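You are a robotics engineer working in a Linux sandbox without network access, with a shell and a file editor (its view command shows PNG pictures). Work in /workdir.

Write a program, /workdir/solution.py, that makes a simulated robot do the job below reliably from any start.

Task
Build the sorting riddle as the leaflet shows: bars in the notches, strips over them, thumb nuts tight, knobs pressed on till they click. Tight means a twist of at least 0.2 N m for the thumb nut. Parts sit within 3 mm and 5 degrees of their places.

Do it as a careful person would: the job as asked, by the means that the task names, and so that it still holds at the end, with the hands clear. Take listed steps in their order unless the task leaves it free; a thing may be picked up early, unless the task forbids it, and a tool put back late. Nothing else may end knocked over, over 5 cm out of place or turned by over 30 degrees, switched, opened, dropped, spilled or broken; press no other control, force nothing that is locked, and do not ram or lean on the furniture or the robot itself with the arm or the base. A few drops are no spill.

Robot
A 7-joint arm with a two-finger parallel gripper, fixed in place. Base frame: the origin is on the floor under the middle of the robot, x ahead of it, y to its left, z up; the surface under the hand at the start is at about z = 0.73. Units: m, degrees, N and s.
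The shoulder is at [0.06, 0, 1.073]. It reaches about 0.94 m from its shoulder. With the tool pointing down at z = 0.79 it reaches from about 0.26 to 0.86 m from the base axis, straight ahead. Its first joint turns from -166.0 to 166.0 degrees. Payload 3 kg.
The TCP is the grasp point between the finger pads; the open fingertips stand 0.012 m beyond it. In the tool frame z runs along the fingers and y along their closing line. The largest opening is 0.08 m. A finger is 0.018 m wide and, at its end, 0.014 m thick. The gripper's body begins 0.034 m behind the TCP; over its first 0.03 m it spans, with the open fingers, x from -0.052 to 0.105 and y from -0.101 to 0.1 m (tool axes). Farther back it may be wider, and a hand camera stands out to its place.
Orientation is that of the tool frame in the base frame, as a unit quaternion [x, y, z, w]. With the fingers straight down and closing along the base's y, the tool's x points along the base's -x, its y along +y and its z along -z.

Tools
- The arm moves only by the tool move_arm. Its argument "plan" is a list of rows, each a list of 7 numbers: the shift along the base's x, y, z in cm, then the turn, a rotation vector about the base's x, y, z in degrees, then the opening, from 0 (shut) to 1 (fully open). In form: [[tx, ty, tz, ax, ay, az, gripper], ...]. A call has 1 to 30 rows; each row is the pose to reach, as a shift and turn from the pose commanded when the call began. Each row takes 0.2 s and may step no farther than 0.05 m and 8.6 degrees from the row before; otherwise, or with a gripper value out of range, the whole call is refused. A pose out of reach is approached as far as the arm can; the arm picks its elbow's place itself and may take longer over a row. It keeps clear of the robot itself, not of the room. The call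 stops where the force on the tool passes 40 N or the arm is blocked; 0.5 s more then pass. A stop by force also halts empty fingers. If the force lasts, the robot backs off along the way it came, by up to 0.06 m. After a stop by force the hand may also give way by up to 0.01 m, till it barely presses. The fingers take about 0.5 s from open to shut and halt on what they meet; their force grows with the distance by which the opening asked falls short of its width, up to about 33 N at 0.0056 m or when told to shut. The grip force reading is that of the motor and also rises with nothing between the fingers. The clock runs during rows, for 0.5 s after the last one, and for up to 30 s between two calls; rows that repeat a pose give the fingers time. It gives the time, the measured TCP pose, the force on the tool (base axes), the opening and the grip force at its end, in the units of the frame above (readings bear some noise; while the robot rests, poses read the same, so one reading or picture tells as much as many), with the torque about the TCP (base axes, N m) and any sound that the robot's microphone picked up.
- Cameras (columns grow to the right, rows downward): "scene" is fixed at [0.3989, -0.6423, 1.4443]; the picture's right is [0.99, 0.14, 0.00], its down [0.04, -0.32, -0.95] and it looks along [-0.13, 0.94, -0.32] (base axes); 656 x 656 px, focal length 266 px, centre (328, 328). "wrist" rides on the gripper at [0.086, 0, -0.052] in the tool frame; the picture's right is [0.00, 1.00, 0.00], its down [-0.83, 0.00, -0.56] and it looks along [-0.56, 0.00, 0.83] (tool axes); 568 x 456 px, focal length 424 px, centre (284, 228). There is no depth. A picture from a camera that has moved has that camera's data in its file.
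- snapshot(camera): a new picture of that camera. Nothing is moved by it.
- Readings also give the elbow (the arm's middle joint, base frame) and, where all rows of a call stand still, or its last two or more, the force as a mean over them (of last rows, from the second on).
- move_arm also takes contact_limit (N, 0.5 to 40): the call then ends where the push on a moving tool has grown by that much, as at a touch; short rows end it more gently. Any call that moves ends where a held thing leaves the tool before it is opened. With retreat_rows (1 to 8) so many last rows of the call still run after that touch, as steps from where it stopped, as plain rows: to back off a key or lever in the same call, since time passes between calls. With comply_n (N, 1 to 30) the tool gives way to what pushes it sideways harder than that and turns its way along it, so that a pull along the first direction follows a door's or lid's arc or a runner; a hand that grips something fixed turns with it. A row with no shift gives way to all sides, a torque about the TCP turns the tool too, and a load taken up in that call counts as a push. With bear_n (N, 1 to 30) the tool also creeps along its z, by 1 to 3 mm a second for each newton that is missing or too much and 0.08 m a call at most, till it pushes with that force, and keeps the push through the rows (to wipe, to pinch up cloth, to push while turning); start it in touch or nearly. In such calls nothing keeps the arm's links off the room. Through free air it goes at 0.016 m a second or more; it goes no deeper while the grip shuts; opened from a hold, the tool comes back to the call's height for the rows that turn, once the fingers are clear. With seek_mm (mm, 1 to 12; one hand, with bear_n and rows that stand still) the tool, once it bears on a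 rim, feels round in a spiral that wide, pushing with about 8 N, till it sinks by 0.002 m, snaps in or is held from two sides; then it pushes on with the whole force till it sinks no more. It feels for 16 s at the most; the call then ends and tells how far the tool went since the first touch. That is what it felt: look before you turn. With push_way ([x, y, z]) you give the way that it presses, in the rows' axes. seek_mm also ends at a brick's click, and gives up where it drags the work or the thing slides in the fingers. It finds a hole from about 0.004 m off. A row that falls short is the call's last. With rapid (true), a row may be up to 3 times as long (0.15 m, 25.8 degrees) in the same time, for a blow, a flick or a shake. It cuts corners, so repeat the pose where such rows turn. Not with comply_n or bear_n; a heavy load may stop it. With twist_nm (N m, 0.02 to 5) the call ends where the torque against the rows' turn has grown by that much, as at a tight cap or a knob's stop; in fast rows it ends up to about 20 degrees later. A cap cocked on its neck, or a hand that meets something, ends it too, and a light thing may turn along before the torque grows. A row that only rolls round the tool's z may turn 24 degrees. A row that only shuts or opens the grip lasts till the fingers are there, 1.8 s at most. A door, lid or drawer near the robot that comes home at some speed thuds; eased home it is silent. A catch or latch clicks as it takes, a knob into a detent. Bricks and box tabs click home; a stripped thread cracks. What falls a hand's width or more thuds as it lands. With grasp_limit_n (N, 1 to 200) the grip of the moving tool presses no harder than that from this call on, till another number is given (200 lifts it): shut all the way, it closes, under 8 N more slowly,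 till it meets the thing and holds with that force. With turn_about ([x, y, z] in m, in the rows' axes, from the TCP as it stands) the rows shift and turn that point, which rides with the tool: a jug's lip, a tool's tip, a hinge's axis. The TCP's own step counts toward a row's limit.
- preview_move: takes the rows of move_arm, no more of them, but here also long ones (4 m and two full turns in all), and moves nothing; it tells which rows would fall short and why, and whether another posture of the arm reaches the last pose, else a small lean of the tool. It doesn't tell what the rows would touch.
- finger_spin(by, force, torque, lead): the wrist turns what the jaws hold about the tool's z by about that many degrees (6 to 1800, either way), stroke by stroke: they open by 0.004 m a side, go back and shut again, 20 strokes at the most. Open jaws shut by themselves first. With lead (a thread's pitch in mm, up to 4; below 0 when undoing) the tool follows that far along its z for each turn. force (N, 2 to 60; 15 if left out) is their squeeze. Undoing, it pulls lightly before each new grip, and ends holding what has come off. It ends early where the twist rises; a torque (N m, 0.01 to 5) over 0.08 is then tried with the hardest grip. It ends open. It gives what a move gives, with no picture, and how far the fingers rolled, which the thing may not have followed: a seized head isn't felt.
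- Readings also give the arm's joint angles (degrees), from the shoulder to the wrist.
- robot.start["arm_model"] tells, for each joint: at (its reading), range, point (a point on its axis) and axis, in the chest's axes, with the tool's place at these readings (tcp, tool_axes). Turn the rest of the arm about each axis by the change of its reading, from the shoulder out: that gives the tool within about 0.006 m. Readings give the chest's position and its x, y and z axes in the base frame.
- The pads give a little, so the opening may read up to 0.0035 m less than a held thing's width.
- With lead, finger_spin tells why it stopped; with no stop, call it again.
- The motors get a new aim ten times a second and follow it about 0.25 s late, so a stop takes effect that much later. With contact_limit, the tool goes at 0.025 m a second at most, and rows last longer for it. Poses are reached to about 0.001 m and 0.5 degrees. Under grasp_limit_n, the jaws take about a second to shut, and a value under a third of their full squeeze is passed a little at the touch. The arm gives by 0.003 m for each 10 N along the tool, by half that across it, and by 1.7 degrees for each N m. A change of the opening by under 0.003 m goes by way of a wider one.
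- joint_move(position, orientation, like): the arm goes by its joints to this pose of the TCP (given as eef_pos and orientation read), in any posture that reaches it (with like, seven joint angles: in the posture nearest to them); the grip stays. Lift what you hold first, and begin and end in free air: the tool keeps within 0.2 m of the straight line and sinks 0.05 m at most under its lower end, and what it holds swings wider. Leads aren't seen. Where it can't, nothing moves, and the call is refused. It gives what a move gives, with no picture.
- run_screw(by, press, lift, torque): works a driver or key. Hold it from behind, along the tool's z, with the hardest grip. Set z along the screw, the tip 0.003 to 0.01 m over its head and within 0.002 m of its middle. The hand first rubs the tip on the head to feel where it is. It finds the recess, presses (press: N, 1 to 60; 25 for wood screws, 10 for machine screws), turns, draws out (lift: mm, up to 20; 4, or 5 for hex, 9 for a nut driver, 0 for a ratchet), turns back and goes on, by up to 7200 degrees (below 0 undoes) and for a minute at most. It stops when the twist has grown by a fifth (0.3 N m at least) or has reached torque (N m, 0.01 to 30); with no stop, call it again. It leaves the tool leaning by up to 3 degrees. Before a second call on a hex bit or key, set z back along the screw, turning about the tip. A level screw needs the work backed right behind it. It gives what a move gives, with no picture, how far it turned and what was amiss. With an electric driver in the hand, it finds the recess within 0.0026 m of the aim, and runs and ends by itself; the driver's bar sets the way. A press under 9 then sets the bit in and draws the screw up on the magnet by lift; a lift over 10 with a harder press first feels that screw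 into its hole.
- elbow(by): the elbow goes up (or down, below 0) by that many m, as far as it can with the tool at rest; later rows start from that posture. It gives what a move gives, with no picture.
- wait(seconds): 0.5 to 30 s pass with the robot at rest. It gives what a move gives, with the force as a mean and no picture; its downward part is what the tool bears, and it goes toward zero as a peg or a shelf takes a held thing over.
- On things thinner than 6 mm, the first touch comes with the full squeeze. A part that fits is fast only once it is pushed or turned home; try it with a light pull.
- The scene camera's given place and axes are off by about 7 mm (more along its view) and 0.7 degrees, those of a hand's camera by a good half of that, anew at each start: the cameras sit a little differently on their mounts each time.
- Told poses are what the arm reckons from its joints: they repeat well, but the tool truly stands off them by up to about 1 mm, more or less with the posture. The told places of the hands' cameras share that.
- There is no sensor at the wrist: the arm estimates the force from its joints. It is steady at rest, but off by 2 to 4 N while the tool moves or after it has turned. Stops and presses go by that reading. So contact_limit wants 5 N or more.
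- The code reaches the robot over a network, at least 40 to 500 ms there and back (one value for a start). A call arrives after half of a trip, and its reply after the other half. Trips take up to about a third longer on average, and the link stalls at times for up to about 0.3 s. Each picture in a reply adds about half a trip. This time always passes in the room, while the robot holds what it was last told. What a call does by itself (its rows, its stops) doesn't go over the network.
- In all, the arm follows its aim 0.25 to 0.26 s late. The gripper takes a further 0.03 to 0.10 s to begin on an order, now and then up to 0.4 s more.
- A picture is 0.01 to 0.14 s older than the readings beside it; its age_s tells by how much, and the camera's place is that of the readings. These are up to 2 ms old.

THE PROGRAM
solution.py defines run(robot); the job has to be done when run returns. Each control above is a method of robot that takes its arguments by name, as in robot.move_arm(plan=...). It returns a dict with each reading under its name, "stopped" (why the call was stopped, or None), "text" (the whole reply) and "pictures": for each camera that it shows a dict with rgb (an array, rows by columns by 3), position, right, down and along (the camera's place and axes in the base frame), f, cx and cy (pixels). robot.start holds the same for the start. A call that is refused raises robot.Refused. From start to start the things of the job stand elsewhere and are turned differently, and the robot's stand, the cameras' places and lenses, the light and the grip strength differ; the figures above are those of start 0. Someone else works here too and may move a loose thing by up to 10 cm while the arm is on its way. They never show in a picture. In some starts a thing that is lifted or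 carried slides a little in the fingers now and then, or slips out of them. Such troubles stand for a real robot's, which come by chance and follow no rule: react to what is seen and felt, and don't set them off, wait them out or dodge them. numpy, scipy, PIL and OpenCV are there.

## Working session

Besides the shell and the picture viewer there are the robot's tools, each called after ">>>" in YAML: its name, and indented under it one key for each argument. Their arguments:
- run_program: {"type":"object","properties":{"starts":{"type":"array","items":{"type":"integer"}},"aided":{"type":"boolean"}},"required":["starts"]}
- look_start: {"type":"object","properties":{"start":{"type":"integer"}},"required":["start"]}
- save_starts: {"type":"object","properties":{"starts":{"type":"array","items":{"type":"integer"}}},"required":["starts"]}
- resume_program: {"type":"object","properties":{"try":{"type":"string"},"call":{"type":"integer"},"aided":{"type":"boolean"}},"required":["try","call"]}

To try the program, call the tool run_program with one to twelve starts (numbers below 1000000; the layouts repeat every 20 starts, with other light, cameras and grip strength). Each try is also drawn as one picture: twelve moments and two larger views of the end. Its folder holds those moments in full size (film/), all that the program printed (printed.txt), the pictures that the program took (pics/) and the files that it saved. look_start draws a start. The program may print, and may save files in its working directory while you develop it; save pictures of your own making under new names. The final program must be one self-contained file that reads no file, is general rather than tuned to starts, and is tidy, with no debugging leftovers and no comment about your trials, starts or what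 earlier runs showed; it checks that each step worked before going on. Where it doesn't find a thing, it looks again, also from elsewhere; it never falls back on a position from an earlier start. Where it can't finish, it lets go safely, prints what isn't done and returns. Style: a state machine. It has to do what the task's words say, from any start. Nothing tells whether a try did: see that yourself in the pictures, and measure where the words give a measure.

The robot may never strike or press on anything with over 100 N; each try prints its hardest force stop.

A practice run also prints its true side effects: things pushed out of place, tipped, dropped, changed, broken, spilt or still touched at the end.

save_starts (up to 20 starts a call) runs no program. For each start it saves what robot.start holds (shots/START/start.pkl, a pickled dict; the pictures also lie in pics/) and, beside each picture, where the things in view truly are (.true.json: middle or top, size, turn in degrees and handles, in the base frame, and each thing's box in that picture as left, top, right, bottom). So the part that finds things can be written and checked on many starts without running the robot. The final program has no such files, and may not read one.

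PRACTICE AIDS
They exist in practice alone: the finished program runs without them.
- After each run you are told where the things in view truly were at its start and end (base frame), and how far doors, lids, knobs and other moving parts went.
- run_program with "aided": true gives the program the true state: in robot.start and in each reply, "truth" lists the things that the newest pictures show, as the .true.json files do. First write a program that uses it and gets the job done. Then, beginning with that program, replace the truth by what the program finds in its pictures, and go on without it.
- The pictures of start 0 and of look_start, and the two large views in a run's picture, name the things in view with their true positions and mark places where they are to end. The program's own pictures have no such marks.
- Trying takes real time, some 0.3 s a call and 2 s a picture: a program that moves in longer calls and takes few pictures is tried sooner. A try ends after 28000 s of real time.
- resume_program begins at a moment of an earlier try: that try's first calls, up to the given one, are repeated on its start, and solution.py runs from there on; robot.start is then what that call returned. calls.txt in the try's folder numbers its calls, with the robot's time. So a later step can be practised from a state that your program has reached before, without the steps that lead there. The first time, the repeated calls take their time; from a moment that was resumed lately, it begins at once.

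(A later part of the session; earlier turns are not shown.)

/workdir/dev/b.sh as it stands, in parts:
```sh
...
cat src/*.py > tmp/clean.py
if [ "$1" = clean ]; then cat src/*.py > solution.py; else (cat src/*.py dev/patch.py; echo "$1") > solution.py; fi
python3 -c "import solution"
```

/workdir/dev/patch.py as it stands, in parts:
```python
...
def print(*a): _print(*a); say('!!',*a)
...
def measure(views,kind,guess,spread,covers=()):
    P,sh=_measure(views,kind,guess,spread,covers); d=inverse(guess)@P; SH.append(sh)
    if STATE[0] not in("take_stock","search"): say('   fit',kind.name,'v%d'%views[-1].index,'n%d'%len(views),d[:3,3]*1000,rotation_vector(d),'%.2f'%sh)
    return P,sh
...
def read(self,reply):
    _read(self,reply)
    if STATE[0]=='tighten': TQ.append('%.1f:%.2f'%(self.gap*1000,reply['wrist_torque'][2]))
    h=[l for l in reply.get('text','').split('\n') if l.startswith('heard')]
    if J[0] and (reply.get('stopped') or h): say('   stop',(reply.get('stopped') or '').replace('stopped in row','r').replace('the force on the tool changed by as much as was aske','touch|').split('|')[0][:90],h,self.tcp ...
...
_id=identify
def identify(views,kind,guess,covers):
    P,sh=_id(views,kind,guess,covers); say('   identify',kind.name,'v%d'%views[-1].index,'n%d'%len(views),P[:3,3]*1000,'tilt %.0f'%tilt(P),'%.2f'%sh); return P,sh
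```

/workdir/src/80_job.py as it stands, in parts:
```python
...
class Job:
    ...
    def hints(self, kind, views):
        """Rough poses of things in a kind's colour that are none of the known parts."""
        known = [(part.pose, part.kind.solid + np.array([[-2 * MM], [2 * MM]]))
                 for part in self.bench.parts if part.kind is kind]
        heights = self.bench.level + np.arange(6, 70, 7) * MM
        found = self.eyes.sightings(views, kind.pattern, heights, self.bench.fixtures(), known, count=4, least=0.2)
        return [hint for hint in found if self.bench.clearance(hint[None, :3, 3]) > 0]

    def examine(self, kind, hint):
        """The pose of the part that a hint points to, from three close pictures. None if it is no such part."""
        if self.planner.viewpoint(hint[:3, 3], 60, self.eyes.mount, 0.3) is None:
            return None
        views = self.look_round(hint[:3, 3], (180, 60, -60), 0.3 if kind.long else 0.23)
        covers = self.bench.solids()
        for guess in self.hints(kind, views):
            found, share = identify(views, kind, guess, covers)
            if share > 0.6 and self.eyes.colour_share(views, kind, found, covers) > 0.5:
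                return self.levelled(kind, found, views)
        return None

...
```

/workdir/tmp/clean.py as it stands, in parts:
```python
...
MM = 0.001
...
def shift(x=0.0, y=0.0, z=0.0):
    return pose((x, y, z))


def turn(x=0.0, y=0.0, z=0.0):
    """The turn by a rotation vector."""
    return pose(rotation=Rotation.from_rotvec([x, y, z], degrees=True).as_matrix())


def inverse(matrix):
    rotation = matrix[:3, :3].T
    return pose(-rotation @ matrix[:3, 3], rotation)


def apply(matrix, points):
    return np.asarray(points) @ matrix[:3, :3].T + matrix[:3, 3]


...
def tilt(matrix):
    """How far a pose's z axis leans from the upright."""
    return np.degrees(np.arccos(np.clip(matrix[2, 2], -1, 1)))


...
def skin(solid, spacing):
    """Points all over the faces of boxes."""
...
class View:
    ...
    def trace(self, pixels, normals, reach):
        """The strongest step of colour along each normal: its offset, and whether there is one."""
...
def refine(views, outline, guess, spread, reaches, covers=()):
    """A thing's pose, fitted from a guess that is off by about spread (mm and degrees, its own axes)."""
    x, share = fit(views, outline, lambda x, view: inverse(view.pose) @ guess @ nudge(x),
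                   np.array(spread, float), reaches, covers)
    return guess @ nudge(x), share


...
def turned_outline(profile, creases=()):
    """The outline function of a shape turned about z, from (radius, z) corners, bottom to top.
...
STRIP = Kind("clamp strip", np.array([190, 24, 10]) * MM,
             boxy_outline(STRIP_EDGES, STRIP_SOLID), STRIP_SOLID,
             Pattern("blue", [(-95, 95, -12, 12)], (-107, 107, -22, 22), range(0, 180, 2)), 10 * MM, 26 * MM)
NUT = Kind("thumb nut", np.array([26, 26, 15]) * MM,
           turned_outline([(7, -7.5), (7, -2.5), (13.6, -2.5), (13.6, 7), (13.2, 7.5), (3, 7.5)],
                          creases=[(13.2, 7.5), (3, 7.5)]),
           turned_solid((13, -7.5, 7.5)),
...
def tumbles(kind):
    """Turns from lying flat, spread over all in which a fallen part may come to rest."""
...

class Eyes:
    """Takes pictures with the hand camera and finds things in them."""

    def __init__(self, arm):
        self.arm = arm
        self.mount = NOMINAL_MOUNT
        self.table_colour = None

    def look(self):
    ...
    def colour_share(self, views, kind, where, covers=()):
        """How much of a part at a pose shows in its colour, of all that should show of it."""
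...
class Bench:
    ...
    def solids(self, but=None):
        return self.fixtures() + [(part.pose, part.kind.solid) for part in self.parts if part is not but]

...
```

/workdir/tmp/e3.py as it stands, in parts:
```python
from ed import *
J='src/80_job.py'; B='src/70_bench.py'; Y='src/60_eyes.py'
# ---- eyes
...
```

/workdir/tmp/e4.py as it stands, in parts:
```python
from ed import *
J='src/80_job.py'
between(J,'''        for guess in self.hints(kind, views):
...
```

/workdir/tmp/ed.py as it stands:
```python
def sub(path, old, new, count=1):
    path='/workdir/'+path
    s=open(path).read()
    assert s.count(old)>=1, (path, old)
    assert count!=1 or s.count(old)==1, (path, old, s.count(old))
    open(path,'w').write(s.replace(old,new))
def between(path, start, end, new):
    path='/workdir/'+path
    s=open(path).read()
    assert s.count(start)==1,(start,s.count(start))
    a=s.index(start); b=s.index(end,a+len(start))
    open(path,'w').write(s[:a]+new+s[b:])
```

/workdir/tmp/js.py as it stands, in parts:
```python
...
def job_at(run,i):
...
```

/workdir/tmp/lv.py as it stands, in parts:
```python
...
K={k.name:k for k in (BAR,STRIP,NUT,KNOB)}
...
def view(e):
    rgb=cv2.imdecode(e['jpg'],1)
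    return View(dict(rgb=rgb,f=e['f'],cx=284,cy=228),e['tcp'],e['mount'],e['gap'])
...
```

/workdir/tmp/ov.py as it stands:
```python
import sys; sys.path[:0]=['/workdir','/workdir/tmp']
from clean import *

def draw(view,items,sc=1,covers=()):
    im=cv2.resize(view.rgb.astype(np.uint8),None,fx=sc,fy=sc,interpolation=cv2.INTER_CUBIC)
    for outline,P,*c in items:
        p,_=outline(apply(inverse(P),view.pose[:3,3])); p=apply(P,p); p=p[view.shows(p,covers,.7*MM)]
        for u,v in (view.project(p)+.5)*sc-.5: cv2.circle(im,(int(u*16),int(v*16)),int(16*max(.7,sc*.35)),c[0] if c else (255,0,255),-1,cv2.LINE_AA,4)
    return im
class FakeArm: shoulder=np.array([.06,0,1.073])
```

>>> run_program:
  starts: [0,3,7,13,16,18]
  aided: true

```text
start 0: the program ran to its end; ended at 1358 s after 777 calls; force stops 0; side effects: none; picture: runs/030_start0/film.png
truly, at the start (base frame, m): aluminium bar middle [0.214, 0.517, 0.753], turned 45.0 degrees; aluminium bar middle [0.247, 0.527, 0.753], turned 45.0 degrees; aluminium bar middle [0.279, 0.536, 0.753], turned 45.0 degrees; aluminium bar middle [0.312, 0.545, 0.753], turned 45.0 degrees; aluminium bar middle [0.345, 0.555, 0.753], turned 45.0 degrees; aluminium bar middle [0.377, 0.564, 0.753], turned 45.0 degrees; aluminium bar middle [0.41, 0.573, 0.753], turned 45.0 degrees; clamp strip middle [0.797, 0.008, 0.735], turned 125.0 degrees; clamp strip middle [0.533, 0.135, 0.735], turned 48.0 degrees; thumb nut middle [0.772, 0.248, 0.737], turned -27.0 degrees; thumb nut middle [0.855, 0.142, 0.737], turned 79.0 degrees; thumb nut middle [0.884, 0.186, 0.737], turned 155.0 degrees; thumb nut middle [0.559, 0.041, 0.737], turned -70.0 degrees; red knob middle [0.691, 0.21, 0.747], turned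 -76.0 degrees; red knob middle [0.74, 0.319, 0.747], turned -119.0 degrees; bar rest middle [0.312, 0.545, 0.741], turned -74.0 degrees
truly, at the end (base frame, m): aluminium bar middle [0.516, 0.345, 0.761], turned 45.0 degrees; aluminium bar middle [0.529, 0.359, 0.761], turned -135.0 degrees; aluminium bar middle [0.544, 0.373, 0.761], turned 45.0 degrees; aluminium bar middle [0.557, 0.388, 0.761], turned 45.0 degrees; aluminium bar middle [0.572, 0.402, 0.761], turned -135.0 degrees; aluminium bar middle [0.586, 0.416, 0.761], turned 45.0 degrees; aluminium bar middle [0.6, 0.43, 0.761], turned -135.0 degrees; clamp strip middle [0.487, 0.457, 0.771], turned -135.0 degrees; clamp strip middle [0.629, 0.317, 0.771], turned -134.0 degrees; thumb nut middle [0.427, 0.397, 0.789], turned -87.0 degrees; thumb nut middle [0.689, 0.378, 0.789], turned -49.0 degrees; thumb nut middle [0.546, 0.518, 0.789], turned 111.0 degrees; thumb nut middle [0.569, 0.257, 0.783], turned 149.0 degrees; red knob middle [0.617, 0.448, 0.783], turned -86.0 degrees; red knob middle [0.498, 0.327, 0.783], turned -104.0 degrees; leaflet middle [0.773, 0.567, 0.863], turned -44.0 degrees
thumb nut 1: the part is not in the fingers
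thumb nut 2: the part is not in the fingers
thumb nut 3: the part is not in the fingers
thumb nut 4: the part is not in the fingers
knob 1: the part is not in the fingers
knob 2: the part is not in the fingers
thumb nut 4: it is no longer in its place
thumb nut 4: the arm did not get there (out of reach)
thumb nut 4: there is no clear path
thumb nut 4: there is no place to look from
thumb nut 4: there is no place to look from
thumb nut 4: there is no place to look from
thumb nut 4: there is no place to look from
thumb nut 4: there is no place to look from
Gave up: there is no place to look from. Not done: thumb nut 4.
real 1294 s

start 3: the program ran to its end; ended at 2343 s after 1226 calls; force stops 0; side effects: none; picture: runs/030_start3/film.png
truly, at the start (base frame, m): aluminium bar middle [0.208, 0.482, 0.753], turned 0.0 degrees; aluminium bar middle [0.216, 0.515, 0.753], turned 0.0 degrees; aluminium bar middle [0.225, 0.548, 0.753], turned 0.0 degrees; aluminium bar middle [0.234, 0.58, 0.753], turned 0.0 degrees; aluminium bar middle [0.242, 0.613, 0.753], turned 0.0 degrees; aluminium bar middle [0.251, 0.646, 0.753], turned 0.0 degrees; aluminium bar middle [0.26, 0.679, 0.753], turned 0.0 degrees; clamp strip middle [0.588, 0.324, 0.735], turned 43.0 degrees; clamp strip middle [0.712, 0.202, 0.735], turned -49.0 degrees; thumb nut middle [0.707, 0.297, 0.737], turned 61.0 degrees; thumb nut middle [0.732, 0.432, 0.737], turned -147.0 degrees; thumb nut middle [0.68, 0.445, 0.737], turned 151.0 degrees; thumb nut middle [0.498, 0.099, 0.737], turned -147.0 degrees; red knob middle [0.646, 0.509, 0.747], turned 75.0 degrees; red knob middle [0.46, 0.184, 0.747], turned 66.0 degrees; bar rest middle [0.234, 0.58, 0.741], turned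 -15.0 degrees
truly, at the end (base frame, m): aluminium bar middle [0.486, 0.458, 0.761], turned 45.0 degrees; aluminium bar middle [0.472, 0.444, 0.761], turned 45.0 degrees; aluminium bar middle [0.529, 0.501, 0.761], turned 45.0 degrees; aluminium bar middle [0.515, 0.486, 0.761], turned -135.0 degrees; aluminium bar middle [0.458, 0.43, 0.761], turned 45.0 degrees; aluminium bar middle [0.444, 0.416, 0.761], turned -135.0 degrees; aluminium bar middle [0.5, 0.473, 0.761], turned 45.0 degrees; clamp strip middle [0.557, 0.387, 0.771], turned 45.0 degrees; clamp strip middle [0.416, 0.529, 0.771], turned 44.0 degrees; thumb nut middle [0.355, 0.469, 0.789], turned 1.0 degrees; thumb nut middle [0.476, 0.589, 0.789], turned -180.0 degrees; thumb nut middle [0.496, 0.327, 0.783], turned 132.0 degrees; thumb nut middle [0.617, 0.447, 0.783], turned 120.0 degrees; red knob middle [0.426, 0.398, 0.783], turned 45.0 degrees; red knob middle [0.546, 0.518, 0.783], turned 91.0 degrees
thumb nut 1: the part is not in the fingers
thumb nut 2: the part is not in the fingers
thumb nut 3: the part is not in the fingers
thumb nut 4: the part is not in the fingers
knob 1: the part is not in the fingers
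knob 2: the part is not in the fingers
thumb nut 4: it is no longer in its place
thumb nut 4: the part is not where it was
thumb nut 4: the arm did not get there (out of reach)
thumb nut 4: the arm did not get there (out of reach)
thumb nut 4: the arm did not get there (out of reach)
thumb nut 4: the arm did not get there (out of reach)
thumb nut 4: the arm did not get there (out of reach)
thumb nut 4: the arm did not get there (out of reach)
Gave up: the arm did not get there (out of reach). Not done: thumb nut 4.
real 1956 s

start 7: the program ran to its end; ended at 1090 s after 677 calls; force stops 0; side effects: none; picture: runs/030_start7/film.png
truly, at the start (base frame, m): aluminium bar middle [0.241, 0.576, 0.753], turned 0.0 degrees; aluminium bar middle [0.275, 0.583, 0.753], turned 0.0 degrees; aluminium bar middle [0.308, 0.589, 0.753], turned 0.0 degrees; aluminium bar middle [0.341, 0.596, 0.753], turned 0.0 degrees; aluminium bar middle [0.374, 0.603, 0.753], turned 0.0 degrees; aluminium bar middle [0.408, 0.61, 0.753], turned 0.0 degrees; aluminium bar middle [0.441, 0.617, 0.753], turned 0.0 degrees; clamp strip middle [0.66, 0.26, 0.735], turned 43.0 degrees; clamp strip middle [0.749, 0.256, 0.735], turned 43.0 degrees; thumb nut middle [0.442, 0.259, 0.737], turned -100.0 degrees; thumb nut middle [0.925, 0.15, 0.737], turned 68.0 degrees; thumb nut middle [0.549, 0.051, 0.737], turned 21.0 degrees; thumb nut middle [0.774, 0.192, 0.737], turned 48.0 degrees; red knob middle [0.875, 0.25, 0.747], turned -150.0 degrees; red knob middle [0.664, 0.111, 0.747], turned 80.0 degrees; riddle frame middle [0.557, 0.388, 0.757], turned -45.0 degrees
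truly, at the end (base frame, m): aluminium bar middle [0.545, 0.373, 0.761], turned -135.0 degrees; aluminium bar middle [0.558, 0.387, 0.761], turned 45.0 degrees; aluminium bar middle [0.572, 0.402, 0.761], turned -135.0 degrees; aluminium bar middle [0.516, 0.345, 0.761], turned -135.0 degrees; aluminium bar middle [0.53, 0.359, 0.761], turned -135.0 degrees; aluminium bar middle [0.601, 0.43, 0.761], turned 45.0 degrees; aluminium bar middle [0.587, 0.416, 0.761], turned 45.0 degrees; clamp strip middle [0.629, 0.317, 0.771], turned -135.0 degrees; clamp strip middle [0.488, 0.458, 0.771], turned -135.0 degrees; thumb nut middle [0.69, 0.376, 0.783], turned 17.0 degrees; thumb nut middle [0.569, 0.257, 0.789], turned -45.0 degrees; thumb nut middle [0.548, 0.518, 0.789], turned -149.0 degrees; thumb nut middle [0.428, 0.398, 0.789], turned -44.0 degrees; red knob middle [0.618, 0.448, 0.783], turned -30.0 degrees; red knob middle [0.498, 0.327, 0.783], turned 95.0 degrees; riddle frame middle [0.558, 0.387, 0.757], turned -45.0 degrees
thumb nut 1: the part is not in the fingers
thumb nut 2: the part is not in the fingers
thumb nut 3: the part is not where it was
thumb nut 3: the part is not in the fingers
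thumb nut 4: the part is not in the fingers
knob 1: the part is not where it was
knob 1: the part is not in the fingers
knob 2: the part is not in the fingers
The riddle is built.
real 1033 s

start 13: the program ran to its end; ended at 1943 s after 1006 calls; force stops 0; side effects: none; picture: runs/030_start13/film.png
truly, at the start (base frame, m): aluminium bar middle [0.483, 0.467, 0.753], turned 0.0 degrees; aluminium bar middle [0.517, 0.472, 0.753], turned 0.0 degrees; aluminium bar middle [0.55, 0.476, 0.753], turned 0.0 degrees; aluminium bar middle [0.584, 0.48, 0.753], turned 0.0 degrees; aluminium bar middle [0.618, 0.485, 0.753], turned 0.0 degrees; aluminium bar middle [0.652, 0.489, 0.753], turned 0.0 degrees; aluminium bar middle [0.685, 0.493, 0.753], turned 0.0 degrees; clamp strip middle [0.592, 0.006, 0.735], turned -175.0 degrees; clamp strip middle [0.754, 0.041, 0.735], turned 83.0 degrees; thumb nut middle [0.621, -0.16, 0.737], turned 62.0 degrees; thumb nut middle [0.567, -0.14, 0.737], turned 61.0 degrees; thumb nut middle [0.424, -0.046, 0.737], turned -69.0 degrees; thumb nut middle [0.837, -0.157, 0.737], turned 32.0 degrees; red knob middle [0.72, -0.226, 0.747], turned 44.0 degrees; red knob middle [0.574, -0.219, 0.747], turned -167.0 degrees
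truly, at the end (base frame, m): aluminium bar middle [0.578, 0.179, 0.76], turned -176.0 degrees; aluminium bar middle [0.558, 0.179, 0.761], turned 0.0 degrees; aluminium bar middle [0.638, 0.179, 0.761], turned -180.0 degrees; aluminium bar middle [0.618, 0.179, 0.761], turned -180.0 degrees; aluminium bar middle [0.598, 0.18, 0.761], turned -180.0 degrees; aluminium bar middle [0.678, 0.179, 0.761], turned 0.0 degrees; aluminium bar middle [0.658, 0.179, 0.761], turned 180.0 degrees; clamp strip middle [0.618, 0.079, 0.771], turned 180.0 degrees; clamp strip middle [0.618, 0.279, 0.771], turned -180.0 degrees; thumb nut middle [0.703, 0.079, 0.789], turned -14.0 degrees; thumb nut middle [0.703, 0.279, 0.783], turned 15.0 degrees; thumb nut middle [0.533, 0.279, 0.789], turned -154.0 degrees; thumb nut middle [0.533, 0.08, 0.783], turned 153.0 degrees; red knob middle [0.703, 0.179, 0.783], turned 82.0 degrees; red knob middle [0.533, 0.179, 0.783], turned -128.0 degrees
thumb nut 1: the part is not in the fingers
thumb nut 2: the part is not in the fingers
thumb nut 3: the part is not in the fingers
thumb nut 4: the part is not where it was
thumb nut 4: the part is not in the fingers
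knob 1: the part is not in the fingers
knob 2: the part is not in the fingers
thumb nut 3: it is no longer in its place
thumb nut 3: it is no longer in its place
thumb nut 3: the arm did not get there (out of reach)
thumb nut 3: the arm did not get there (out of reach)
thumb nut 3: the part is not where it was
thumb nut 3: the arm did not get there (out of reach)
thumb nut 3: the arm did not get there (out of reach)
thumb nut 3: the arm did not get there (out of reach)
Gave up: the arm did not get there (out of reach). Not done: thumb nut 3.
real 1652 s

start 16: the program ran to its end; ended at 1178 s after 676 calls; force stops 0; side effects: none; picture: runs/030_start16/film.png
truly, at the start (base frame, m): aluminium bar middle [0.087, 0.586, 0.753], turned 0.0 degrees; aluminium bar middle [0.095, 0.619, 0.753], turned 0.0 degrees; aluminium bar middle [0.102, 0.652, 0.753], turned 0.0 degrees; aluminium bar middle [0.109, 0.685, 0.753], turned 0.0 degrees; aluminium bar middle [0.116, 0.718, 0.753], turned 0.0 degrees; aluminium bar middle [0.124, 0.752, 0.753], turned 0.0 degrees; aluminium bar middle [0.131, 0.785, 0.753], turned 0.0 degrees; clamp strip middle [0.247, 0.407, 0.735], turned 164.0 degrees; clamp strip middle [0.402, 0.336, 0.735], turned -148.0 degrees; thumb nut middle [0.626, 0.427, 0.737], turned -143.0 degrees; thumb nut middle [0.728, 0.247, 0.737], turned -90.0 degrees; thumb nut middle [0.565, 0.291, 0.737], turned -47.0 degrees; thumb nut middle [0.744, 0.463, 0.737], turned -91.0 degrees; red knob middle [0.613, 0.269, 0.747], turned -4.0 degrees; red knob middle [0.488, 0.326, 0.747], turned 21.0 degrees; bar rest middle [0.109, 0.685, 0.741], turned -12.0 degrees
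truly, at the end (base frame, m): aluminium bar middle [0.394, 0.578, 0.76], turned -33.0 degrees; aluminium bar middle [0.38, 0.563, 0.76], turned 64.0 degrees; aluminium bar middle [0.421, 0.607, 0.761], turned 45.0 degrees; aluminium bar middle [0.408, 0.592, 0.76], turned -11.0 degrees; aluminium bar middle [0.366, 0.551, 0.76], turned -135.0 degrees; aluminium bar middle [0.351, 0.535, 0.76], turned 45.0 degrees; aluminium bar middle [0.338, 0.521, 0.761], turned 45.0 degrees; clamp strip middle [0.309, 0.635, 0.771], turned -135.0 degrees; clamp strip middle [0.452, 0.493, 0.771], turned 45.0 degrees; thumb nut middle [0.511, 0.553, 0.783], turned -90.0 degrees; thumb nut middle [0.249, 0.574, 0.789], turned -120.0 degrees; thumb nut middle [0.391, 0.433, 0.783], turned -90.0 degrees; thumb nut middle [0.369, 0.694, 0.789], turned -180.0 degrees; red knob middle [0.32, 0.503, 0.783], turned 27.0 degrees; red knob middle [0.44, 0.624, 0.783], turned -159.0 degrees; riddle frame middle [0.38, 0.564, 0.757], turned -45.0 degrees
thumb nut 1: the part is not in the fingers
thumb nut 2: the part is not in the fingers
thumb nut 3: the part is not in the fingers
thumb nut 4: the part is not in the fingers
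knob 1: the part is not in the fingers
knob 2: the part is not in the fingers
The riddle is built.
real 1157 s

start 18: the program ran to its end; ended at 1019 s after 560 calls; force stops 0; side effects: none; picture: runs/030_start18/film.png
truly, at the start (base frame, m): aluminium bar middle [0.446, 0.28, 0.753], turned 0.0 degrees; aluminium bar middle [0.478, 0.269, 0.753], turned 0.0 degrees; aluminium bar middle [0.51, 0.259, 0.753], turned 0.0 degrees; aluminium bar middle [0.543, 0.248, 0.753], turned 0.0 degrees; aluminium bar middle [0.575, 0.238, 0.753], turned 0.0 degrees; aluminium bar middle [0.607, 0.227, 0.753], turned 0.0 degrees; aluminium bar middle [0.64, 0.216, 0.753], turned 0.0 degrees; clamp strip middle [0.657, -0.222, 0.735], turned -155.0 degrees; clamp strip middle [0.569, -0.412, 0.735], turned -175.0 degrees; thumb nut middle [0.531, -0.198, 0.737], turned -18.0 degrees; thumb nut middle [0.466, 0.021, 0.737], turned -30.0 degrees; thumb nut middle [0.374, -0.338, 0.737], turned -148.0 degrees; thumb nut middle [0.358, -0.134, 0.737], turned 176.0 degrees; red knob middle [0.659, -0.353, 0.747], turned -43.0 degrees; red knob middle [0.482, -0.133, 0.747], turned 136.0 degrees; bar rest middle [0.543, 0.248, 0.741], turned -108.0 degrees
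truly, at the end (base frame, m): aluminium bar middle [0.558, -0.02, 0.76], turned 126.0 degrees; aluminium bar middle [0.578, -0.02, 0.761], turned 0.0 degrees; aluminium bar middle [0.639, -0.021, 0.761], turned 0.0 degrees; aluminium bar middle [0.658, -0.021, 0.761], turned 180.0 degrees; aluminium bar middle [0.679, -0.021, 0.76], turned 179.0 degrees; aluminium bar middle [0.618, -0.021, 0.761], turned 180.0 degrees; aluminium bar middle [0.598, -0.021, 0.761], turned 180.0 degrees; clamp strip middle [0.618, 0.08, 0.771], turned 0.0 degrees; clamp strip middle [0.618, -0.12, 0.771], turned 0.0 degrees; thumb nut middle [0.668, -0.094, 0.776], turned -3.0 degrees; thumb nut middle [0.703, -0.12, 0.789], turned -131.0 degrees; thumb nut middle [0.534, 0.08, 0.789], turned 180.0 degrees; thumb nut middle [0.445, 0.028, 0.743], turned -153.0 degrees; red knob middle [0.659, -0.353, 0.747], turned -43.0 degrees; red knob middle [0.482, -0.133, 0.747], turned 136.0 degrees; riddle frame middle [0.618, -0.02, 0.757], turned -90.0 degrees
thumb nut 1: the part is not in the fingers
thumb nut 1: the part is not in the fingers
thumb nut 2: the part is not in the fingers
thumb nut 3: the part is not where it was
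thumb nut 3: the arm did not get there (out of reach)
thumb nut 3: the arm did not get there (out of reach)
thumb nut 3: the arm did not get there (out of reach)
thumb nut 3: the arm did not get there (out of reach)
thumb nut 3: the arm did not get there (out of reach)
thumb nut 3: the arm did not get there (out of reach)
thumb nut 3: the arm did not get there (out of reach)
thumb nut 3: the arm did not get there (out of reach)
Gave up: the arm did not get there (out of reach). Not done: thumb nut 3, thumb nut 4, knob 1, knob 2.
real 864 s
```

```bash
cd /workdir; cat > tmp/tr2.py <<'E'
import sys,re,glob
# recovery traces
for d in sorted(glob.glob('/workdir/runs/'+sys.argv[1]+'*')):
    L=open(d+'/trace.txt').read().split('\n'); print('==',d.split('/')[-1]); on=0; last=''; 
    for l in L:
        w=l.split()
        if len(w)<2: continue
        s=None
        if w[1]=='!!':
            if 'not in the fingers' in l and 'INJECT' in last: continue
            s=re.sub(r"array|np\.float64|[\[\]()',]|in frame",'',l[9:]); s=re.sub(' +',' ',s)[:120]; on=1
        elif w[1]=='identify': s='  id '+' '.join(w[-3:])
        elif w[1]=='held' and on: s='  held lean'+re.sub(' +',' ',l.split(']')[1])+'] gap'+l.split('gap')[1][:7]+re.sub(' +',' ',l.split('polar')[1])
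        elif w[1] in('park','nudge_bar'): s='  '+w[1]
        elif w[1]=='line_up': on=0
        elif w[1]=='stop' and ('passed its' in l or 'left' in l or 'blocked' in l): s='  '+l[9:50]
        if s: print(w[0],s); last=s
E
python3 tmp/tr2.py 030_start1 | cut -c1-130 | awk '!/ id /' | head -150
```

```text
== 030_start13
467 INJECT thumb nut 1 16 20
509  examine v49 tilt 0 39.3 233.5 6.4 err -1.3 -0.7 0.2 tilt 0
530   held lean [-0.2 -0. -0.2] gap 0.0266 [ 33.9 -0.1 0.2 125.4] stretch 0.326
560 INJECT thumb nut 2 nasty 10 14
601  examine v57 tilt 3 -188.9 -23.2 1.6 err -1.4 0.4 -4.7 tilt 180
625   held lean [-0.1 0.4 -0.1] gap 0.0254 [-16. 0.3 0.2 121.1] stretch 0.510
653   park
690 INJECT thumb nut 3 16 20
733  examine v68 tilt 2 -191.1 57.2 1.3 err -1.2 0.5 -4.8 tilt 180
754   held lean [-0.1 0.2 0.1] gap 0.025  [ -1.4 -0.9 1.7 118.2] stretch 0.434
754   park
784   held lean [-0. 0.1 0. ] gap 0.0252 [-19.9 0.1 -0.1 118.9] stretch 0.338
819 thumb nut 4: the part is not where it was
853  examine v80 tilt 0 -369.1 -272.4 6.6 err -0.4 1.2 0.3 tilt 0
872   held lean [ 0.1 -28. -0.2] gap 0.0252 [-12.8 2. -27.9 184. ] stretch 0.701
872   park
897   held lean [ 0.4 -0.4 -0.2] gap 0.0252 [-32. -0.1 -0.1 124. ] stretch 0.622
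897 INJECT thumb nut 4 6 10
938  examine v88 tilt 4 -469.6 -76.9 1.6 err -0.6 1. -4.7 tilt 180
960   held lean [ 0.4 -0.4 -0.2] gap 0.0269 [-24.6 -1.3 -4.5 149.9] stretch 0.609
960   park
986   held lean [ 0.2 0.1 -0.1] gap 0.0269 [-32.4 0.2 -0.3 120. ] stretch 0.642
1026 INJECT knob 1 3 7
1066  examine v100 tilt 0 -395.9 42.9 16.2 err -0.6 0.9 -0.2 tilt 0
1087   held lean [ 0.2 -0.1 -0.2] gap 0.0262 [-22.8 0.1 -0.1 118.8] stretch 0.482
1129 INJECT knob 2 15 19
1172  examine v109 tilt 0 -196.5 17. 16. err -1.1 0.6 -0.3 tilt 0
1194   held lean [ 0.3 -0.3 -0.2] gap 0.0262 [ -2. -0.2 -0.3 113.1] stretch 0.465
1247 thumb nut 3: it is no longer in its place
1281  examine v121 tilt 3 99.5 -85.1 47.8 err -1.4 -0.6 -4.7 tilt 180
1332 thumb nut 3: it is no longer in its place
1365  examine v130 NONE 99.1 83.2 68.7 err 0.3 -1. 10.6 tilt 0
1433 thumb nut 3: the arm did not get there out of reach
1476  examine v147 NONE 101.4 82.7 68.7 err 0.8 1.3 10.6 tilt 0
1547 thumb nut 3: the arm did not get there out of reach
1590  examine v164 tilt 174 96.7 -81.8 56.7 err -4.7 -3.3 4.7 tilt 180
1606 thumb nut 3: the part is not where it was
1640  examine v170 NONE 102. 83.7 68.7 err -0.2 1.9 10.6 tilt 0
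1714 thumb nut 3: the arm did not get there out of reach
1758  examine v187 NONE 100.8 82.2 68.7 err 1.2 0.7 10.6 tilt 0
1828 thumb nut 3: the arm did not get there out of reach
1871  examine v204 NONE 101.2 84. 68.7 err -0.6 1.1 10.6 tilt 0
1940 thumb nut 3: the arm did not get there out of reach
1943 Gave up: the arm did not get there out of reach. Not done: thumb nut 3.
== 030_start16
401 INJECT thumb nut 1 nasty 20 24
438  examine v49 tilt 11 33. 28.8 39.7 err 0.2 0. -0.2 tilt 12
458   held lean [ 0.3 0. -0.1] gap 0.0255 [ 20.3 0.2 -0.3 114.8] stretch 0.635
487 INJECT thumb nut 2 nasty 8 12
522  examine v57 tilt 3 -142.8 -87.1 1.9 err 0.5 0.2 -4.9 tilt 180
542   held lean [ 0.2 0.4 -0.3] gap 0.0255 [ 47.4 0.5 3.1 129. ] stretch 0.648
542   park
570   held lean [ 0.1 0.3 -0.3] gap 0.0269 [ 20.6 0.2 -0.1 114.6] stretch 0.389
604   park
627 INJECT thumb nut 3 nasty 19 23
664  examine v71 tilt 0 -245.6 -99.1 6.9 err 0.6 0.1 0.1 tilt 0
684   held lean [ 0. -0.2 0.1] gap 0.0255 [ 39.3 -0.1 -0.1 122.5] stretch 0.653
717   park
750 INJECT thumb nut 4 nasty 13 17
786  examine v81 tilt 2 -216.1 39.5 1.2 err 0.4 -0.5 -5.7 tilt 180
809   held lean [ 0.1 -0.2 0.1] gap 0.0252 [40.8 -2. 1. 61.1] stretch 0.518
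809   park
833   held lean [ 0. -0.1 0.4] gap 0.0252 [ 23.4 -0.2 -0.1 121.8] stretch 0.358
861 INJECT knob 1 nasty 12 16
897  examine v93 tilt 1 -95.4 1. 62.2 err -0. 0.2 -0.7 tilt 0
917   held lean [ 0. -0.1 0.2] gap 0.0262 [ 25.8 -0.2 -0.1 124. ] stretch 0.537
951 INJECT knob 2 nasty 3 7
985  examine v102 tilt 81 -72.8 -21.7 43.9 err 0.5 -0.3 -0.9 tilt 80
1006   held lean [ 0.5 -89.9 -0.1] gap 0.0262 [ 53.7 -15.6 -5.7 166. ] stretch 0.563
1006   park
1049  examine v109 tilt 97 -267.8 -0.2 13.4 err -0.1 -0.7 -0.4 tilt 97
1075   held lean [ 0.1 49.9 0.2] gap 0.0262 [ 35.4 43.6 18.1 -70.5] stretch 0.647
1075   park
1126  examine v116 tilt 0 -335.9 -22.6 16.2 err 0.1 -0.7 -0.6 tilt 0
1144   held lean [ 0.1 -0.2 0.2] gap 0.0262 [ 30.8 -0.2 -0.2 112.8] stretch 0.591
1178 The riddle is built.
== 030_start18
406 INJECT thumb nut 1 nasty 13 17
443  examine v50 tilt 90 49.2 172.8 11.7 err 0.3 0.4 -0.7 tilt 90
464   held lean [-0.2 -0.3 -0.3] gap 0.0255 [-47.1 -0.3 0. 122.4] stretch 0.394
466   stop r 7: the held thing left the tool; t
467 thumb nut 1: the part is not in the fingers
498  examine v56 tilt 0 -315.9 243.1 6.7 err -0. -0.9 0.4 tilt 0
517   held lean [0.1 0.1 0.1] gap 0.0254 [-46.9 0.1 -0. 121.4] stretch 0.393
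542 INJECT thumb nut 2 nasty 12 16
578  examine v64 tilt 0 -93. -49.8 52.6 err 0.3 -0.5 0.2 tilt 0
596   held lean [-0.3 -0.1 -0.1] gap 0.0269 [ 2.9 -0.2 0.2 162.2] stretch 0.341
618 thumb nut 3: the part is not where it was
647  examine v72 tilt 92 -73.7 -49.3 44.7 err -0.1 -0.2 -0.7 tilt 93
662 thumb nut 3: the arm did not get there out of reach
697  examine v77 tilt 90 48.3 173.8 11.4 err 0.1 0.3 -1. tilt 90
714 thumb nut 3: the arm did not get there out of reach
748  examine v82 tilt 90 48.3 173.9 11.9 err 0. 0.2 -0.5 tilt 90
764 thumb nut 3: the arm did not get there out of reach
798  examine v87 tilt 90 48.4 173.7 11.7 err 0.2 0.3 -0.7 tilt 90
812 thumb nut 3: the arm did not get there out of reach
846  examine v92 tilt 90 48.4 173.8 11.6 err 0.1 0.3 -0.8 tilt 90
862 thumb nut 3: the arm did not get there out of reach
897  examine v97 tilt 90 48.3 173.8 11.7 err 0. 0.2 -0.7 tilt 90
914 thumb nut 3: the arm did not get there out of reach
948  examine v102 tilt 90 48.4 173.7 11.6 err 0.2 0.4 -0.8 tilt 90
965 thumb nut 3: the arm did not get there out of reach
1000  examine v107 tilt 90 48.4 173.9 11.6 err -0. 0.4 -0.8 tilt 90
1017 thumb nut 3: the arm did not get there out of reach
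1019 Gave up: the arm did not get there out of reach. Not done: thumb nut 3 thumb nut 4 knob 1 knob 2.
```

```bash
cd /workdir && for s in 0 3 7; do python3 tmp/tr2.py 030_start$s | grep -E "examine|INJECT|==" | cut -c1-100 | grep -v NONE | head -22; done; cat > solution.py <<'E'
import numpy as np, pprint
from scipy.spatial.transform import Rotation as R
def run(robot):
    for plan in ([[1,0,0,0,0,0,1]], [[5,0,-5,0,0,0,1],[5,0,-25,0,70,0,1],[90,0,-25,0,0,0,1]], [[0,0,0,0,0,170,1]],[[0,0,0,0,0,-170,1]]):
        r=robot.preview_move(plan=plan); print({k:(v if k!='pictures' else None) for k,v in r.items()})
    pprint.pprint(robot.start['arm_model'],width=200,compact=True)
E
```

```text
== 030_start0
406 INJECT thumb nut 1 nasty 19 23
442  examine v49 tilt 17 47. 67.8 40.4 err -0.4 0.2 -1.2 tilt 20
511 INJECT thumb nut 2 8 12
546  examine v59 tilt 0 -291.7 61.2 6.3 err -0.2 0.1 -0.1 tilt 0
612 INJECT thumb nut 3 11 15
648  examine v69 tilt 0 -224. 90.6 6.6 err -0.3 0.4 -0. tilt 0
720 INJECT thumb nut 4 nasty 7 11
754  examine v79 tilt 1 -23.3 220.3 1.2 err -0.5 0.1 -5.3 tilt 180
822 INJECT knob 1 6 10
857  examine v91 tilt 180 -196.2 16.7 16.5 err -0.5 -0.1 -0.1 tilt 180
964  examine v101 tilt 78 -284.8 146.3 11.8 err 0. 0.1 -0.6 tilt 78
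1002 INJECT knob 2 2 6
1036  examine v109 tilt 0 -283.8 146. 15.9 err 0.5 0. -0.5 tilt 0
== 030_start3
462 INJECT thumb nut 1 10 14
502  examine v51 tilt 4 -166.4 167. 2.1 err 0.1 -0.8 -5.1 tilt 180
552 INJECT thumb nut 2 nasty 8 12
591  examine v59 tilt 179 -147.5 -65.3 5.4 err 0.6 -0.1 -1.6 tilt 180
705 INJECT thumb nut 3 nasty 14 18
746  examine v73 tilt 178 -373.4 189.7 6.1 err -0.7 -0.4 -1.1 tilt 180
817  examine v80 tilt 89 -380.4 187.2 12.1 err 0. 0.5 -1.1 tilt 90
882  examine v87 tilt 0 -380.7 188. 6.7 err -0.4 -0.3 -0.5 tilt 0
998  examine v96 tilt 89 -321.7 103.1 11.7 err -0.6 0.5 -1.4 tilt 90
1071  examine v103 tilt 0 -327.4 103.4 6.3 err -0.8 0.2 -0.8 tilt 0
1092 INJECT thumb nut 4 nasty 12 16
1132  examine v109 tilt 3 -216.2 112.2 1.2 err -0.3 0. -5.9 tilt 180
1213 INJECT knob 1 nasty 5 9
1251  examine v121 tilt 180 32. 281.2 15.7 err -0.7 -1.2 -1.5 tilt 180
1359  examine v131 tilt 77 46.1 215.2 11.2 err -0.4 -1. -1.8 tilt 77
1402 INJECT knob 2 8 12
1441  examine v139 tilt 2 49.3 82. 51.8 err 0.7 -1.8 -1.2 tilt 0
1573  examine v154 tilt 10 -93.6 89.3 56.3 err -6.4 -0.1 3.4 tilt 180
== 030_start7
410 INJECT thumb nut 1 18 22
446  examine v52 tilt 19 78.5 87.5 44.3 err 0.6 -0.5 -0.8 tilt 20
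488 INJECT thumb nut 2 nasty 18 22
524  examine v60 tilt 3 -251.6 -118.2 1.7 err 0.5 -0.6 -5.2 tilt 180
635  examine v72 tilt 0 67.2 178.6 6.6 err 1. 0.2 -0.4 tilt 0
653 INJECT thumb nut 3 2 6
686  examine v78 tilt 0 67.6 178.5 6.7 err 0.8 -0.5 -0.4 tilt 0
749 INJECT thumb nut 4 8 12
783  examine v88 tilt 0 -305.2 83.7 6.6 err -0. -0.8 -0.4 tilt 0
851  examine v96 tilt 0 -285.7 95.3 15.9 err 0.8 -0.8 -1.1 tilt 0
871 INJECT knob 1 4 8
904  examine v102 tilt 0 -254.6 102.6 16.1 err 0.6 -0. -0.9 tilt 0
976 INJECT knob 2 nasty 18 22
1012  examine v113 tilt 87 -19.3 -27.4 45.1 err 0.7 -0.4 -0.9 tilt 86
```

>>> run_program:
  starts: [0]
  aided: true

```text
start 0: the program ran to its end; ended at 0 s after 4 calls; force stops 0; side effects: none; picture: runs/031_start0/film.png
truly, at the start (base frame, m): aluminium bar middle [0.214, 0.517, 0.753], turned 45.0 degrees; aluminium bar middle [0.247, 0.527, 0.753], turned 45.0 degrees; aluminium bar middle [0.279, 0.536, 0.753], turned 45.0 degrees; aluminium bar middle [0.312, 0.545, 0.753], turned 45.0 degrees; aluminium bar middle [0.345, 0.555, 0.753], turned 45.0 degrees; aluminium bar middle [0.377, 0.564, 0.753], turned 45.0 degrees; aluminium bar middle [0.41, 0.573, 0.753], turned 45.0 degrees; clamp strip middle [0.797, 0.008, 0.735], turned 125.0 degrees; clamp strip middle [0.533, 0.135, 0.735], turned 48.0 degrees; thumb nut middle [0.772, 0.248, 0.737], turned -27.0 degrees; thumb nut middle [0.855, 0.142, 0.737], turned 79.0 degrees; thumb nut middle [0.884, 0.186, 0.737], turned 155.0 degrees; thumb nut middle [0.559, 0.041, 0.737], turned -70.0 degrees; red knob middle [0.691, 0.21, 0.747], turned -76.0 degrees; red knob middle [0.74, 0.319, 0.747], turned -119.0 degrees; bar rest middle [0.312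, 0.545, 0.741], turned -74.0 degrees
truly, at the end (base frame, m): aluminium bar middle [0.214, 0.517, 0.753], turned 45.0 degrees; aluminium bar middle [0.247, 0.527, 0.753], turned 45.0 degrees; aluminium bar middle [0.279, 0.536, 0.753], turned 45.0 degrees; aluminium bar middle [0.312, 0.545, 0.753], turned 45.0 degrees; aluminium bar middle [0.345, 0.555, 0.753], turned 45.0 degrees; aluminium bar middle [0.377, 0.564, 0.753], turned 45.0 degrees; aluminium bar middle [0.41, 0.573, 0.753], turned 45.0 degrees; clamp strip middle [0.797, 0.008, 0.735], turned 125.0 degrees; clamp strip middle [0.533, 0.135, 0.735], turned 48.0 degrees; thumb nut middle [0.772, 0.248, 0.737], turned -27.0 degrees; thumb nut middle [0.855, 0.142, 0.737], turned 79.0 degrees; thumb nut middle [0.884, 0.186, 0.737], turned 155.0 degrees; thumb nut middle [0.559, 0.041, 0.737], turned -70.0 degrees; red knob middle [0.691, 0.21, 0.747], turned -76.0 degrees; red knob middle [0.74, 0.319, 0.747], turned -119.0 degrees; bar rest middle [0.312, 0.545, 0.741], turned -74.0 degrees
yaw': 45.0, 'tilt': 90, 'foot_top_z': [0.748, 0.758]}, {'name': 'aluminium bar', 'centre': [0.345, 0.555, 0.753], 'size': [0.01, 0.01, 0.206], 'yaw': 45.0, 'tilt': 90, 'foot_top_z': [0.748, 0.758]}, {'name': 'aluminium bar', 'centre': [0.377, 0.564, 0.753], 'size': [0.01, 0.01, 0.206], 'yaw': 45.0, 'tilt': 90, 'foot_top_z': [0.748, 0.758]}, {'name': 'aluminium bar', 'centre': [0.41, 0.573, 0.753], 'size': [0.01, 0.01, 0.206], 'yaw': 45.0, 'tilt': 90, 'foot_top_z': [0.748, 0.758]}, {'name': 'clamp strip', 'centre': [0.797, 0.008, 0.735], 'size': [0.19, 0.024, 0.01], 'yaw': 125.0, 'tilt': 0, 'foot_top_z': [0.73, 0.74]}, {'name': 'clamp strip', 'centre': [0.533, 0.135, 0.735], 'size': [0.19, 0.024, 0.01], 'yaw':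 48.0, 'tilt': 0, 'foot_top_z': [0.73, 0.74]}, {'name': 'thumb nut', 'centre': [0.772, 0.248, 0.737], 'size': [0.026, 0.026, 0.015], 'yaw': -27.0, 'tilt': 0, 'foot_top_z': [0.73, 0.745]}, {'name': 'thumb nut', 'centre': [0.855, 0.142, 0.737], 'size': [0.026, 0.026, 0.015], 'yaw': 79.0, 'tilt': 0, 'foot_top_z': [0.73, 0.745]}, {'name': 'thumb nut', 'centre': [0.884, 0.186, 0.737], 'size': [0.026, 0.026, 0.015], 'yaw': 155.0, 'tilt': 0, 'foot_top_z': [0.73, 0.745]}, {'name': 'thumb nut', 'centre': [0.559, 0.041, 0.737], 'size': [0.026, 0.026, 0.015], 'yaw': -70.0, 'tilt': 0, 'foot_top_z': [0.73, 0.745]}, {'name': 'red knob', 'centre': [0.691, 0.21, 0.747], 'size': [0.028, 0.028, 0.034], 'yaw': -76.0, 'tilt': 0, 'foot_top_z': [0.73, 0.764]}, {'name': 'red knob', 'centre': [0.74, 0.319, 0.747], 'size': [0.028, 0.028, 0.034], 'yaw': -119.0, 'tilt': 0, 'foot_top_z': [0.73, 0.764]}, {'name': 'bar rest', 'centre': [0.312, 0.545, 0.741], 'size': [0.15, 0.244, 0.022], 'yaw': -74.0, 'tilt': 0, 'foot_top_z': [0.73, 0.752]}], 'pictures': None}
{'at': [56.4, -2.08, 0.19, 125.64, 0.02, 56.48, 56.56],
 'axis': [[0.0, 0.0, 1.0], [-0.8329, 0.5534, 0.0], [-0.0201, -0.0303, 0.9993], [-0.8347, 0.5507, -0.0001], [0.459, 0.6956, -0.5527], [-0.8346, 0.5508, 0.0001], [-0.0004, -0.0005, -1.0]],
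 'point': [[0.06, 0.0, 0.0], [0.06, 0.0, 0.0], [0.0536, -0.0096, 0.3158], [0.099, 0.0592, 0.3188], [0.3004, 0.3644, 0.1753], [0.3004, 0.3644, 0.1753], [0.3488, 0.4378, 0.0682]],
 'range': [[-164.0, 164.0], [-99.0, 99.0], [-164.0, 164.0], [6.0, 174.0], [-164.0, 164.0], [-33.0, 179.0], [-209.0, 119.0]],
 'slides': [False, False, False, False, False, False, False],
 'tcp': [0.3488, 0.4378, -0.0318],
 'tool_axes': [[-1.0, -0.0003, 0.0004], [-0.0003, 1.0, -0.0005], [-0.0004, -0.0005, -1.0]]}
```

```bash
cd /workdir && head -4 runs/031_start0/printed.txt | sed "s/'truth': .*//" | cut -c1-900; cd tmp; python3 lv.py o.png 030_start13:55,56,57,66,67,68 cols=3 sc=2.5 crop='(204,148,364,308)'
```

```text
{'stopped': None, 'text': 'every row is in reach', 'every row is in reach': '', 
{'stopped': None, 'text': 'would fall short: row 3 (row 3: the arm is stretched; short by 0.738 m and 61.0 degrees; no clear posture reaches the last pose from here)', 'would fall short': 'row 3 (row 3: the arm is stretched; short by 0.738 m and 61.0 degrees; no clear posture reaches the last pose from here)', 
{'stopped': None, 'text': 'every row is in reach', 'every row is in reach': '', 
{'stopped': None, 'text': 'would fall short: row 1 (row 1: joint 2, 7 at its end (1 is at the shoulder); short by 0.001 m and 58.0 degrees; another posture of the arm reaches the last pose)', 'would fall short': 'row 1 (row 1: joint 2, 7 at its end (1 is at the shoulder); short by 0.001 m and 58.0 degrees; another posture of the arm reaches the last pose)', 
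```

View /workdir/tmp/o.png

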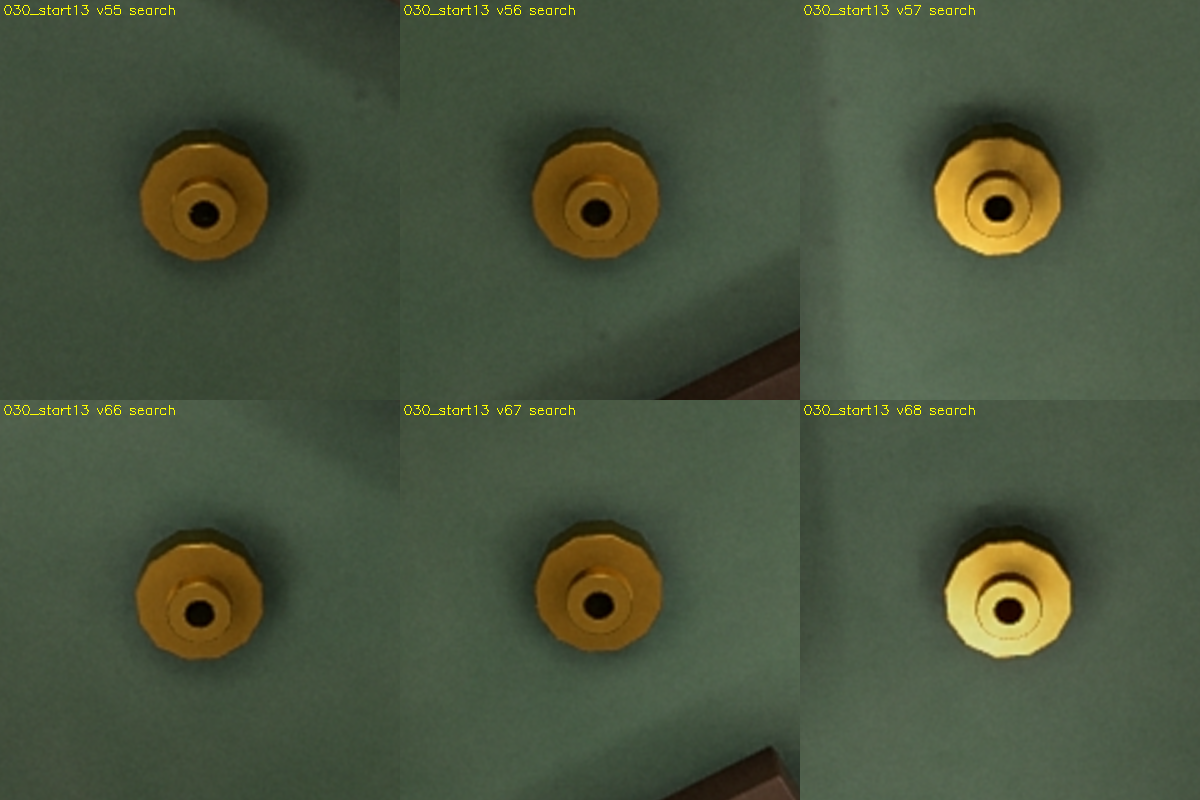

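```bash
cd /workdir/tmp && cat > e5.py <<'E'
from ed import *
J='src/80_job.py'; B='src/70_bench.py'; Y='src/60_eyes.py'
sub('src/50_shapes.py','''turned_outline([(7, -7.5), (7, -2.5), (13.6, -2.5), (13.6, 7), (13.2, 7.5), (3, 7.5)],
                          creases=[(13.2, 7.5), (3, 7.5)]),''','''turned_outline([(3, -7.5), (7, -7.5), (7, -2.5), (13.3, -2.5), (13.6, -2), (13.6, 7), (13.2, 7.5), (3, 7.5)],
                          creases=[(3, -7.5), (3, -7.5), (7, -7.5), (13.3, -2.5), (13.2, 7.5), (3, 7.5)]),''')
between(Y,'def identify(','class Eyes:','''def identify(views, kind, guess, covers, level):
    """Like measure, for a part that may lie in any way with its middle near the guess, but not in the table."""
    def merit(result):
        found, share = result
        return share - max(level - 2 * MM - apply(found, skin(kind.solid, 1.0))[:, 2].min(), 0) / (10 * MM)

    if kind.long:
        spread = (6, 3, 3, 10 * (kind is STRIP), 2, 3)
        fits = [measure(views, kind, guess @ tumble, spread, covers) for tumble in tumbles(kind)]
    else:
        spread, head = (3, 3, 3, 10, 10, 0), shift(z=kind.size[2] / 6)
        fits = [refine(views, kind.outline, guess @ tumble @ inverse(head), spread, (9, 5), covers)
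                for tumble in tumbles(kind)]
    likely = [found for found, _ in sorted(fits, key=merit)[-8:]]
    if not kind.long:
        likely.append(likely[-1] @ head @ turn(y=180) @ inverse(head))
    return max((refine(views, kind.outline, found, spread, (5, 3, 2), covers) for found in likely), key=merit)


''')
sub(J,'identify(views, kind, guess, covers)','identify(views, kind, guess, covers, self.bench.level)')
sub('dev/patch.py','def identify(views,kind,guess,covers):\n    P,sh=_id(views,kind,guess,covers)','def identify(views,kind,guess,covers,level):\n    P,sh=_id(views,kind,guess,covers,level)')
E
python3 e5.py; cd ..; dev/b.sh; cd tmp; cat > t2.py <<'E'
from js import *
import glob,re,os,sys
from multiprocessing import Pool
import clean as S
def case(a):
    run,i=a
    j,L=job_at(run,i); V=[view(L[k]) for k in (i-2,i-1,i)]
    kind=K[[k for k in K if L[i]['seat'].startswith(k)][0]]
    H=j.hints(kind,V)
    if not H: return (run,i,'no hint')
    cov=j.bench.solids()
    f,s=identify(V,kind,H[0],cov,.7295)
    tr=L[i]['truth']; tr=tr['things'] if isinstance(tr,dict) else tr
    t=min([t for t in tr if kind.name in t['name']],key=lambda t:np.linalg.norm(t['centre']-f[:3,3]))
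    head=shift(z=kind.size[2]/6); f2,s2=refine(V,kind.outline,f@head@turn(y=180)@inverse(head),(3,3,3,5,5,0),(5,3,2),cov)
    e=np.linalg.norm(f[:3,3]-t['centre'])*1000
    return (run,i,kind.name,'tilt %.0f/%.0f err %.1f share %.2f twin %.2f col %.2f'%(tilt(f),t['tilt'],e,s,s2,j.eyes.colour_share(V,kind,f,cov)),'BAD' if e>3 or abs(tilt(f)-t['tilt'])>8 else '')
if __name__=='__main__':
    C=[]
    for d in sorted(glob.glob('/workdir/runs/'+sys.argv[1]+'*')):
        seen=set()
        for m in re.finditer(r'examine v(\d+) (tilt \d+) in frame \[ *(-?\d+)',open(d+'/trace.txt').read()):
            if m.group(3) not in seen: C.append((os.path.basename(d),int(m.group(1)))); seen.add(m.group(3))
    with Pool(os.cpu_count()) as p: R=p.map(case,C)
    print(len(R))
    for r in R:
        if len(r)<5 or r[4] or 'nut' in r[2] and ('/180' in r[3] or float(r[3].split()[5])-float(r[3].split()[7])<.15) or float(r[3].split()[5])<.8: print(*r)
E
nproc; OMP_NUM_THREADS=1 python3 t2.py 030
```

```text
2
47
030_start0 79 thumb nut tilt 180/180 err 0.7 share 0.98 twin 0.86 col 0.80 
030_start13 57 thumb nut tilt 180/180 err 1.4 share 0.92 twin 0.83 col 0.99 
030_start13 68 thumb nut tilt 180/180 err 1.3 share 0.95 twin 0.80 col 0.92 
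030_start13 88 thumb nut tilt 180/180 err 1.3 share 0.96 twin 0.82 col 1.00 
030_start13 121 no hint
030_start13 164 thumb nut tilt 7/180 err 10.6 share 0.98 twin 0.93 col 0.95 BAD
030_start16 57 thumb nut tilt 180/180 err 0.7 share 0.91 twin 0.76 col 1.00 
030_start16 81 thumb nut tilt 180/180 err 1.1 share 0.96 twin 0.83 col 0.99 
030_start18 72 thumb nut tilt 93/93 err 0.7 share 0.94 twin 0.80 col 0.78 
030_start3 51 thumb nut tilt 180/180 err 1.0 share 0.93 twin 0.83 col 1.00 
030_start3 59 thumb nut tilt 179/180 err 1.1 share 0.92 twin 0.79 col 1.00 
030_start3 73 thumb nut tilt 179/180 err 1.0 share 0.92 twin 0.82 col 0.84 
030_start3 109 thumb nut tilt 180/180 err 1.3 share 0.92 twin 0.79 col 1.00 
030_start3 154 thumb nut tilt 167/180 err 12.1 share 0.80 twin 0.62 col 0.93 BAD
030_start7 60 thumb nut tilt 179/180 err 1.0 share 0.95 twin 0.85 col 0.79 
```

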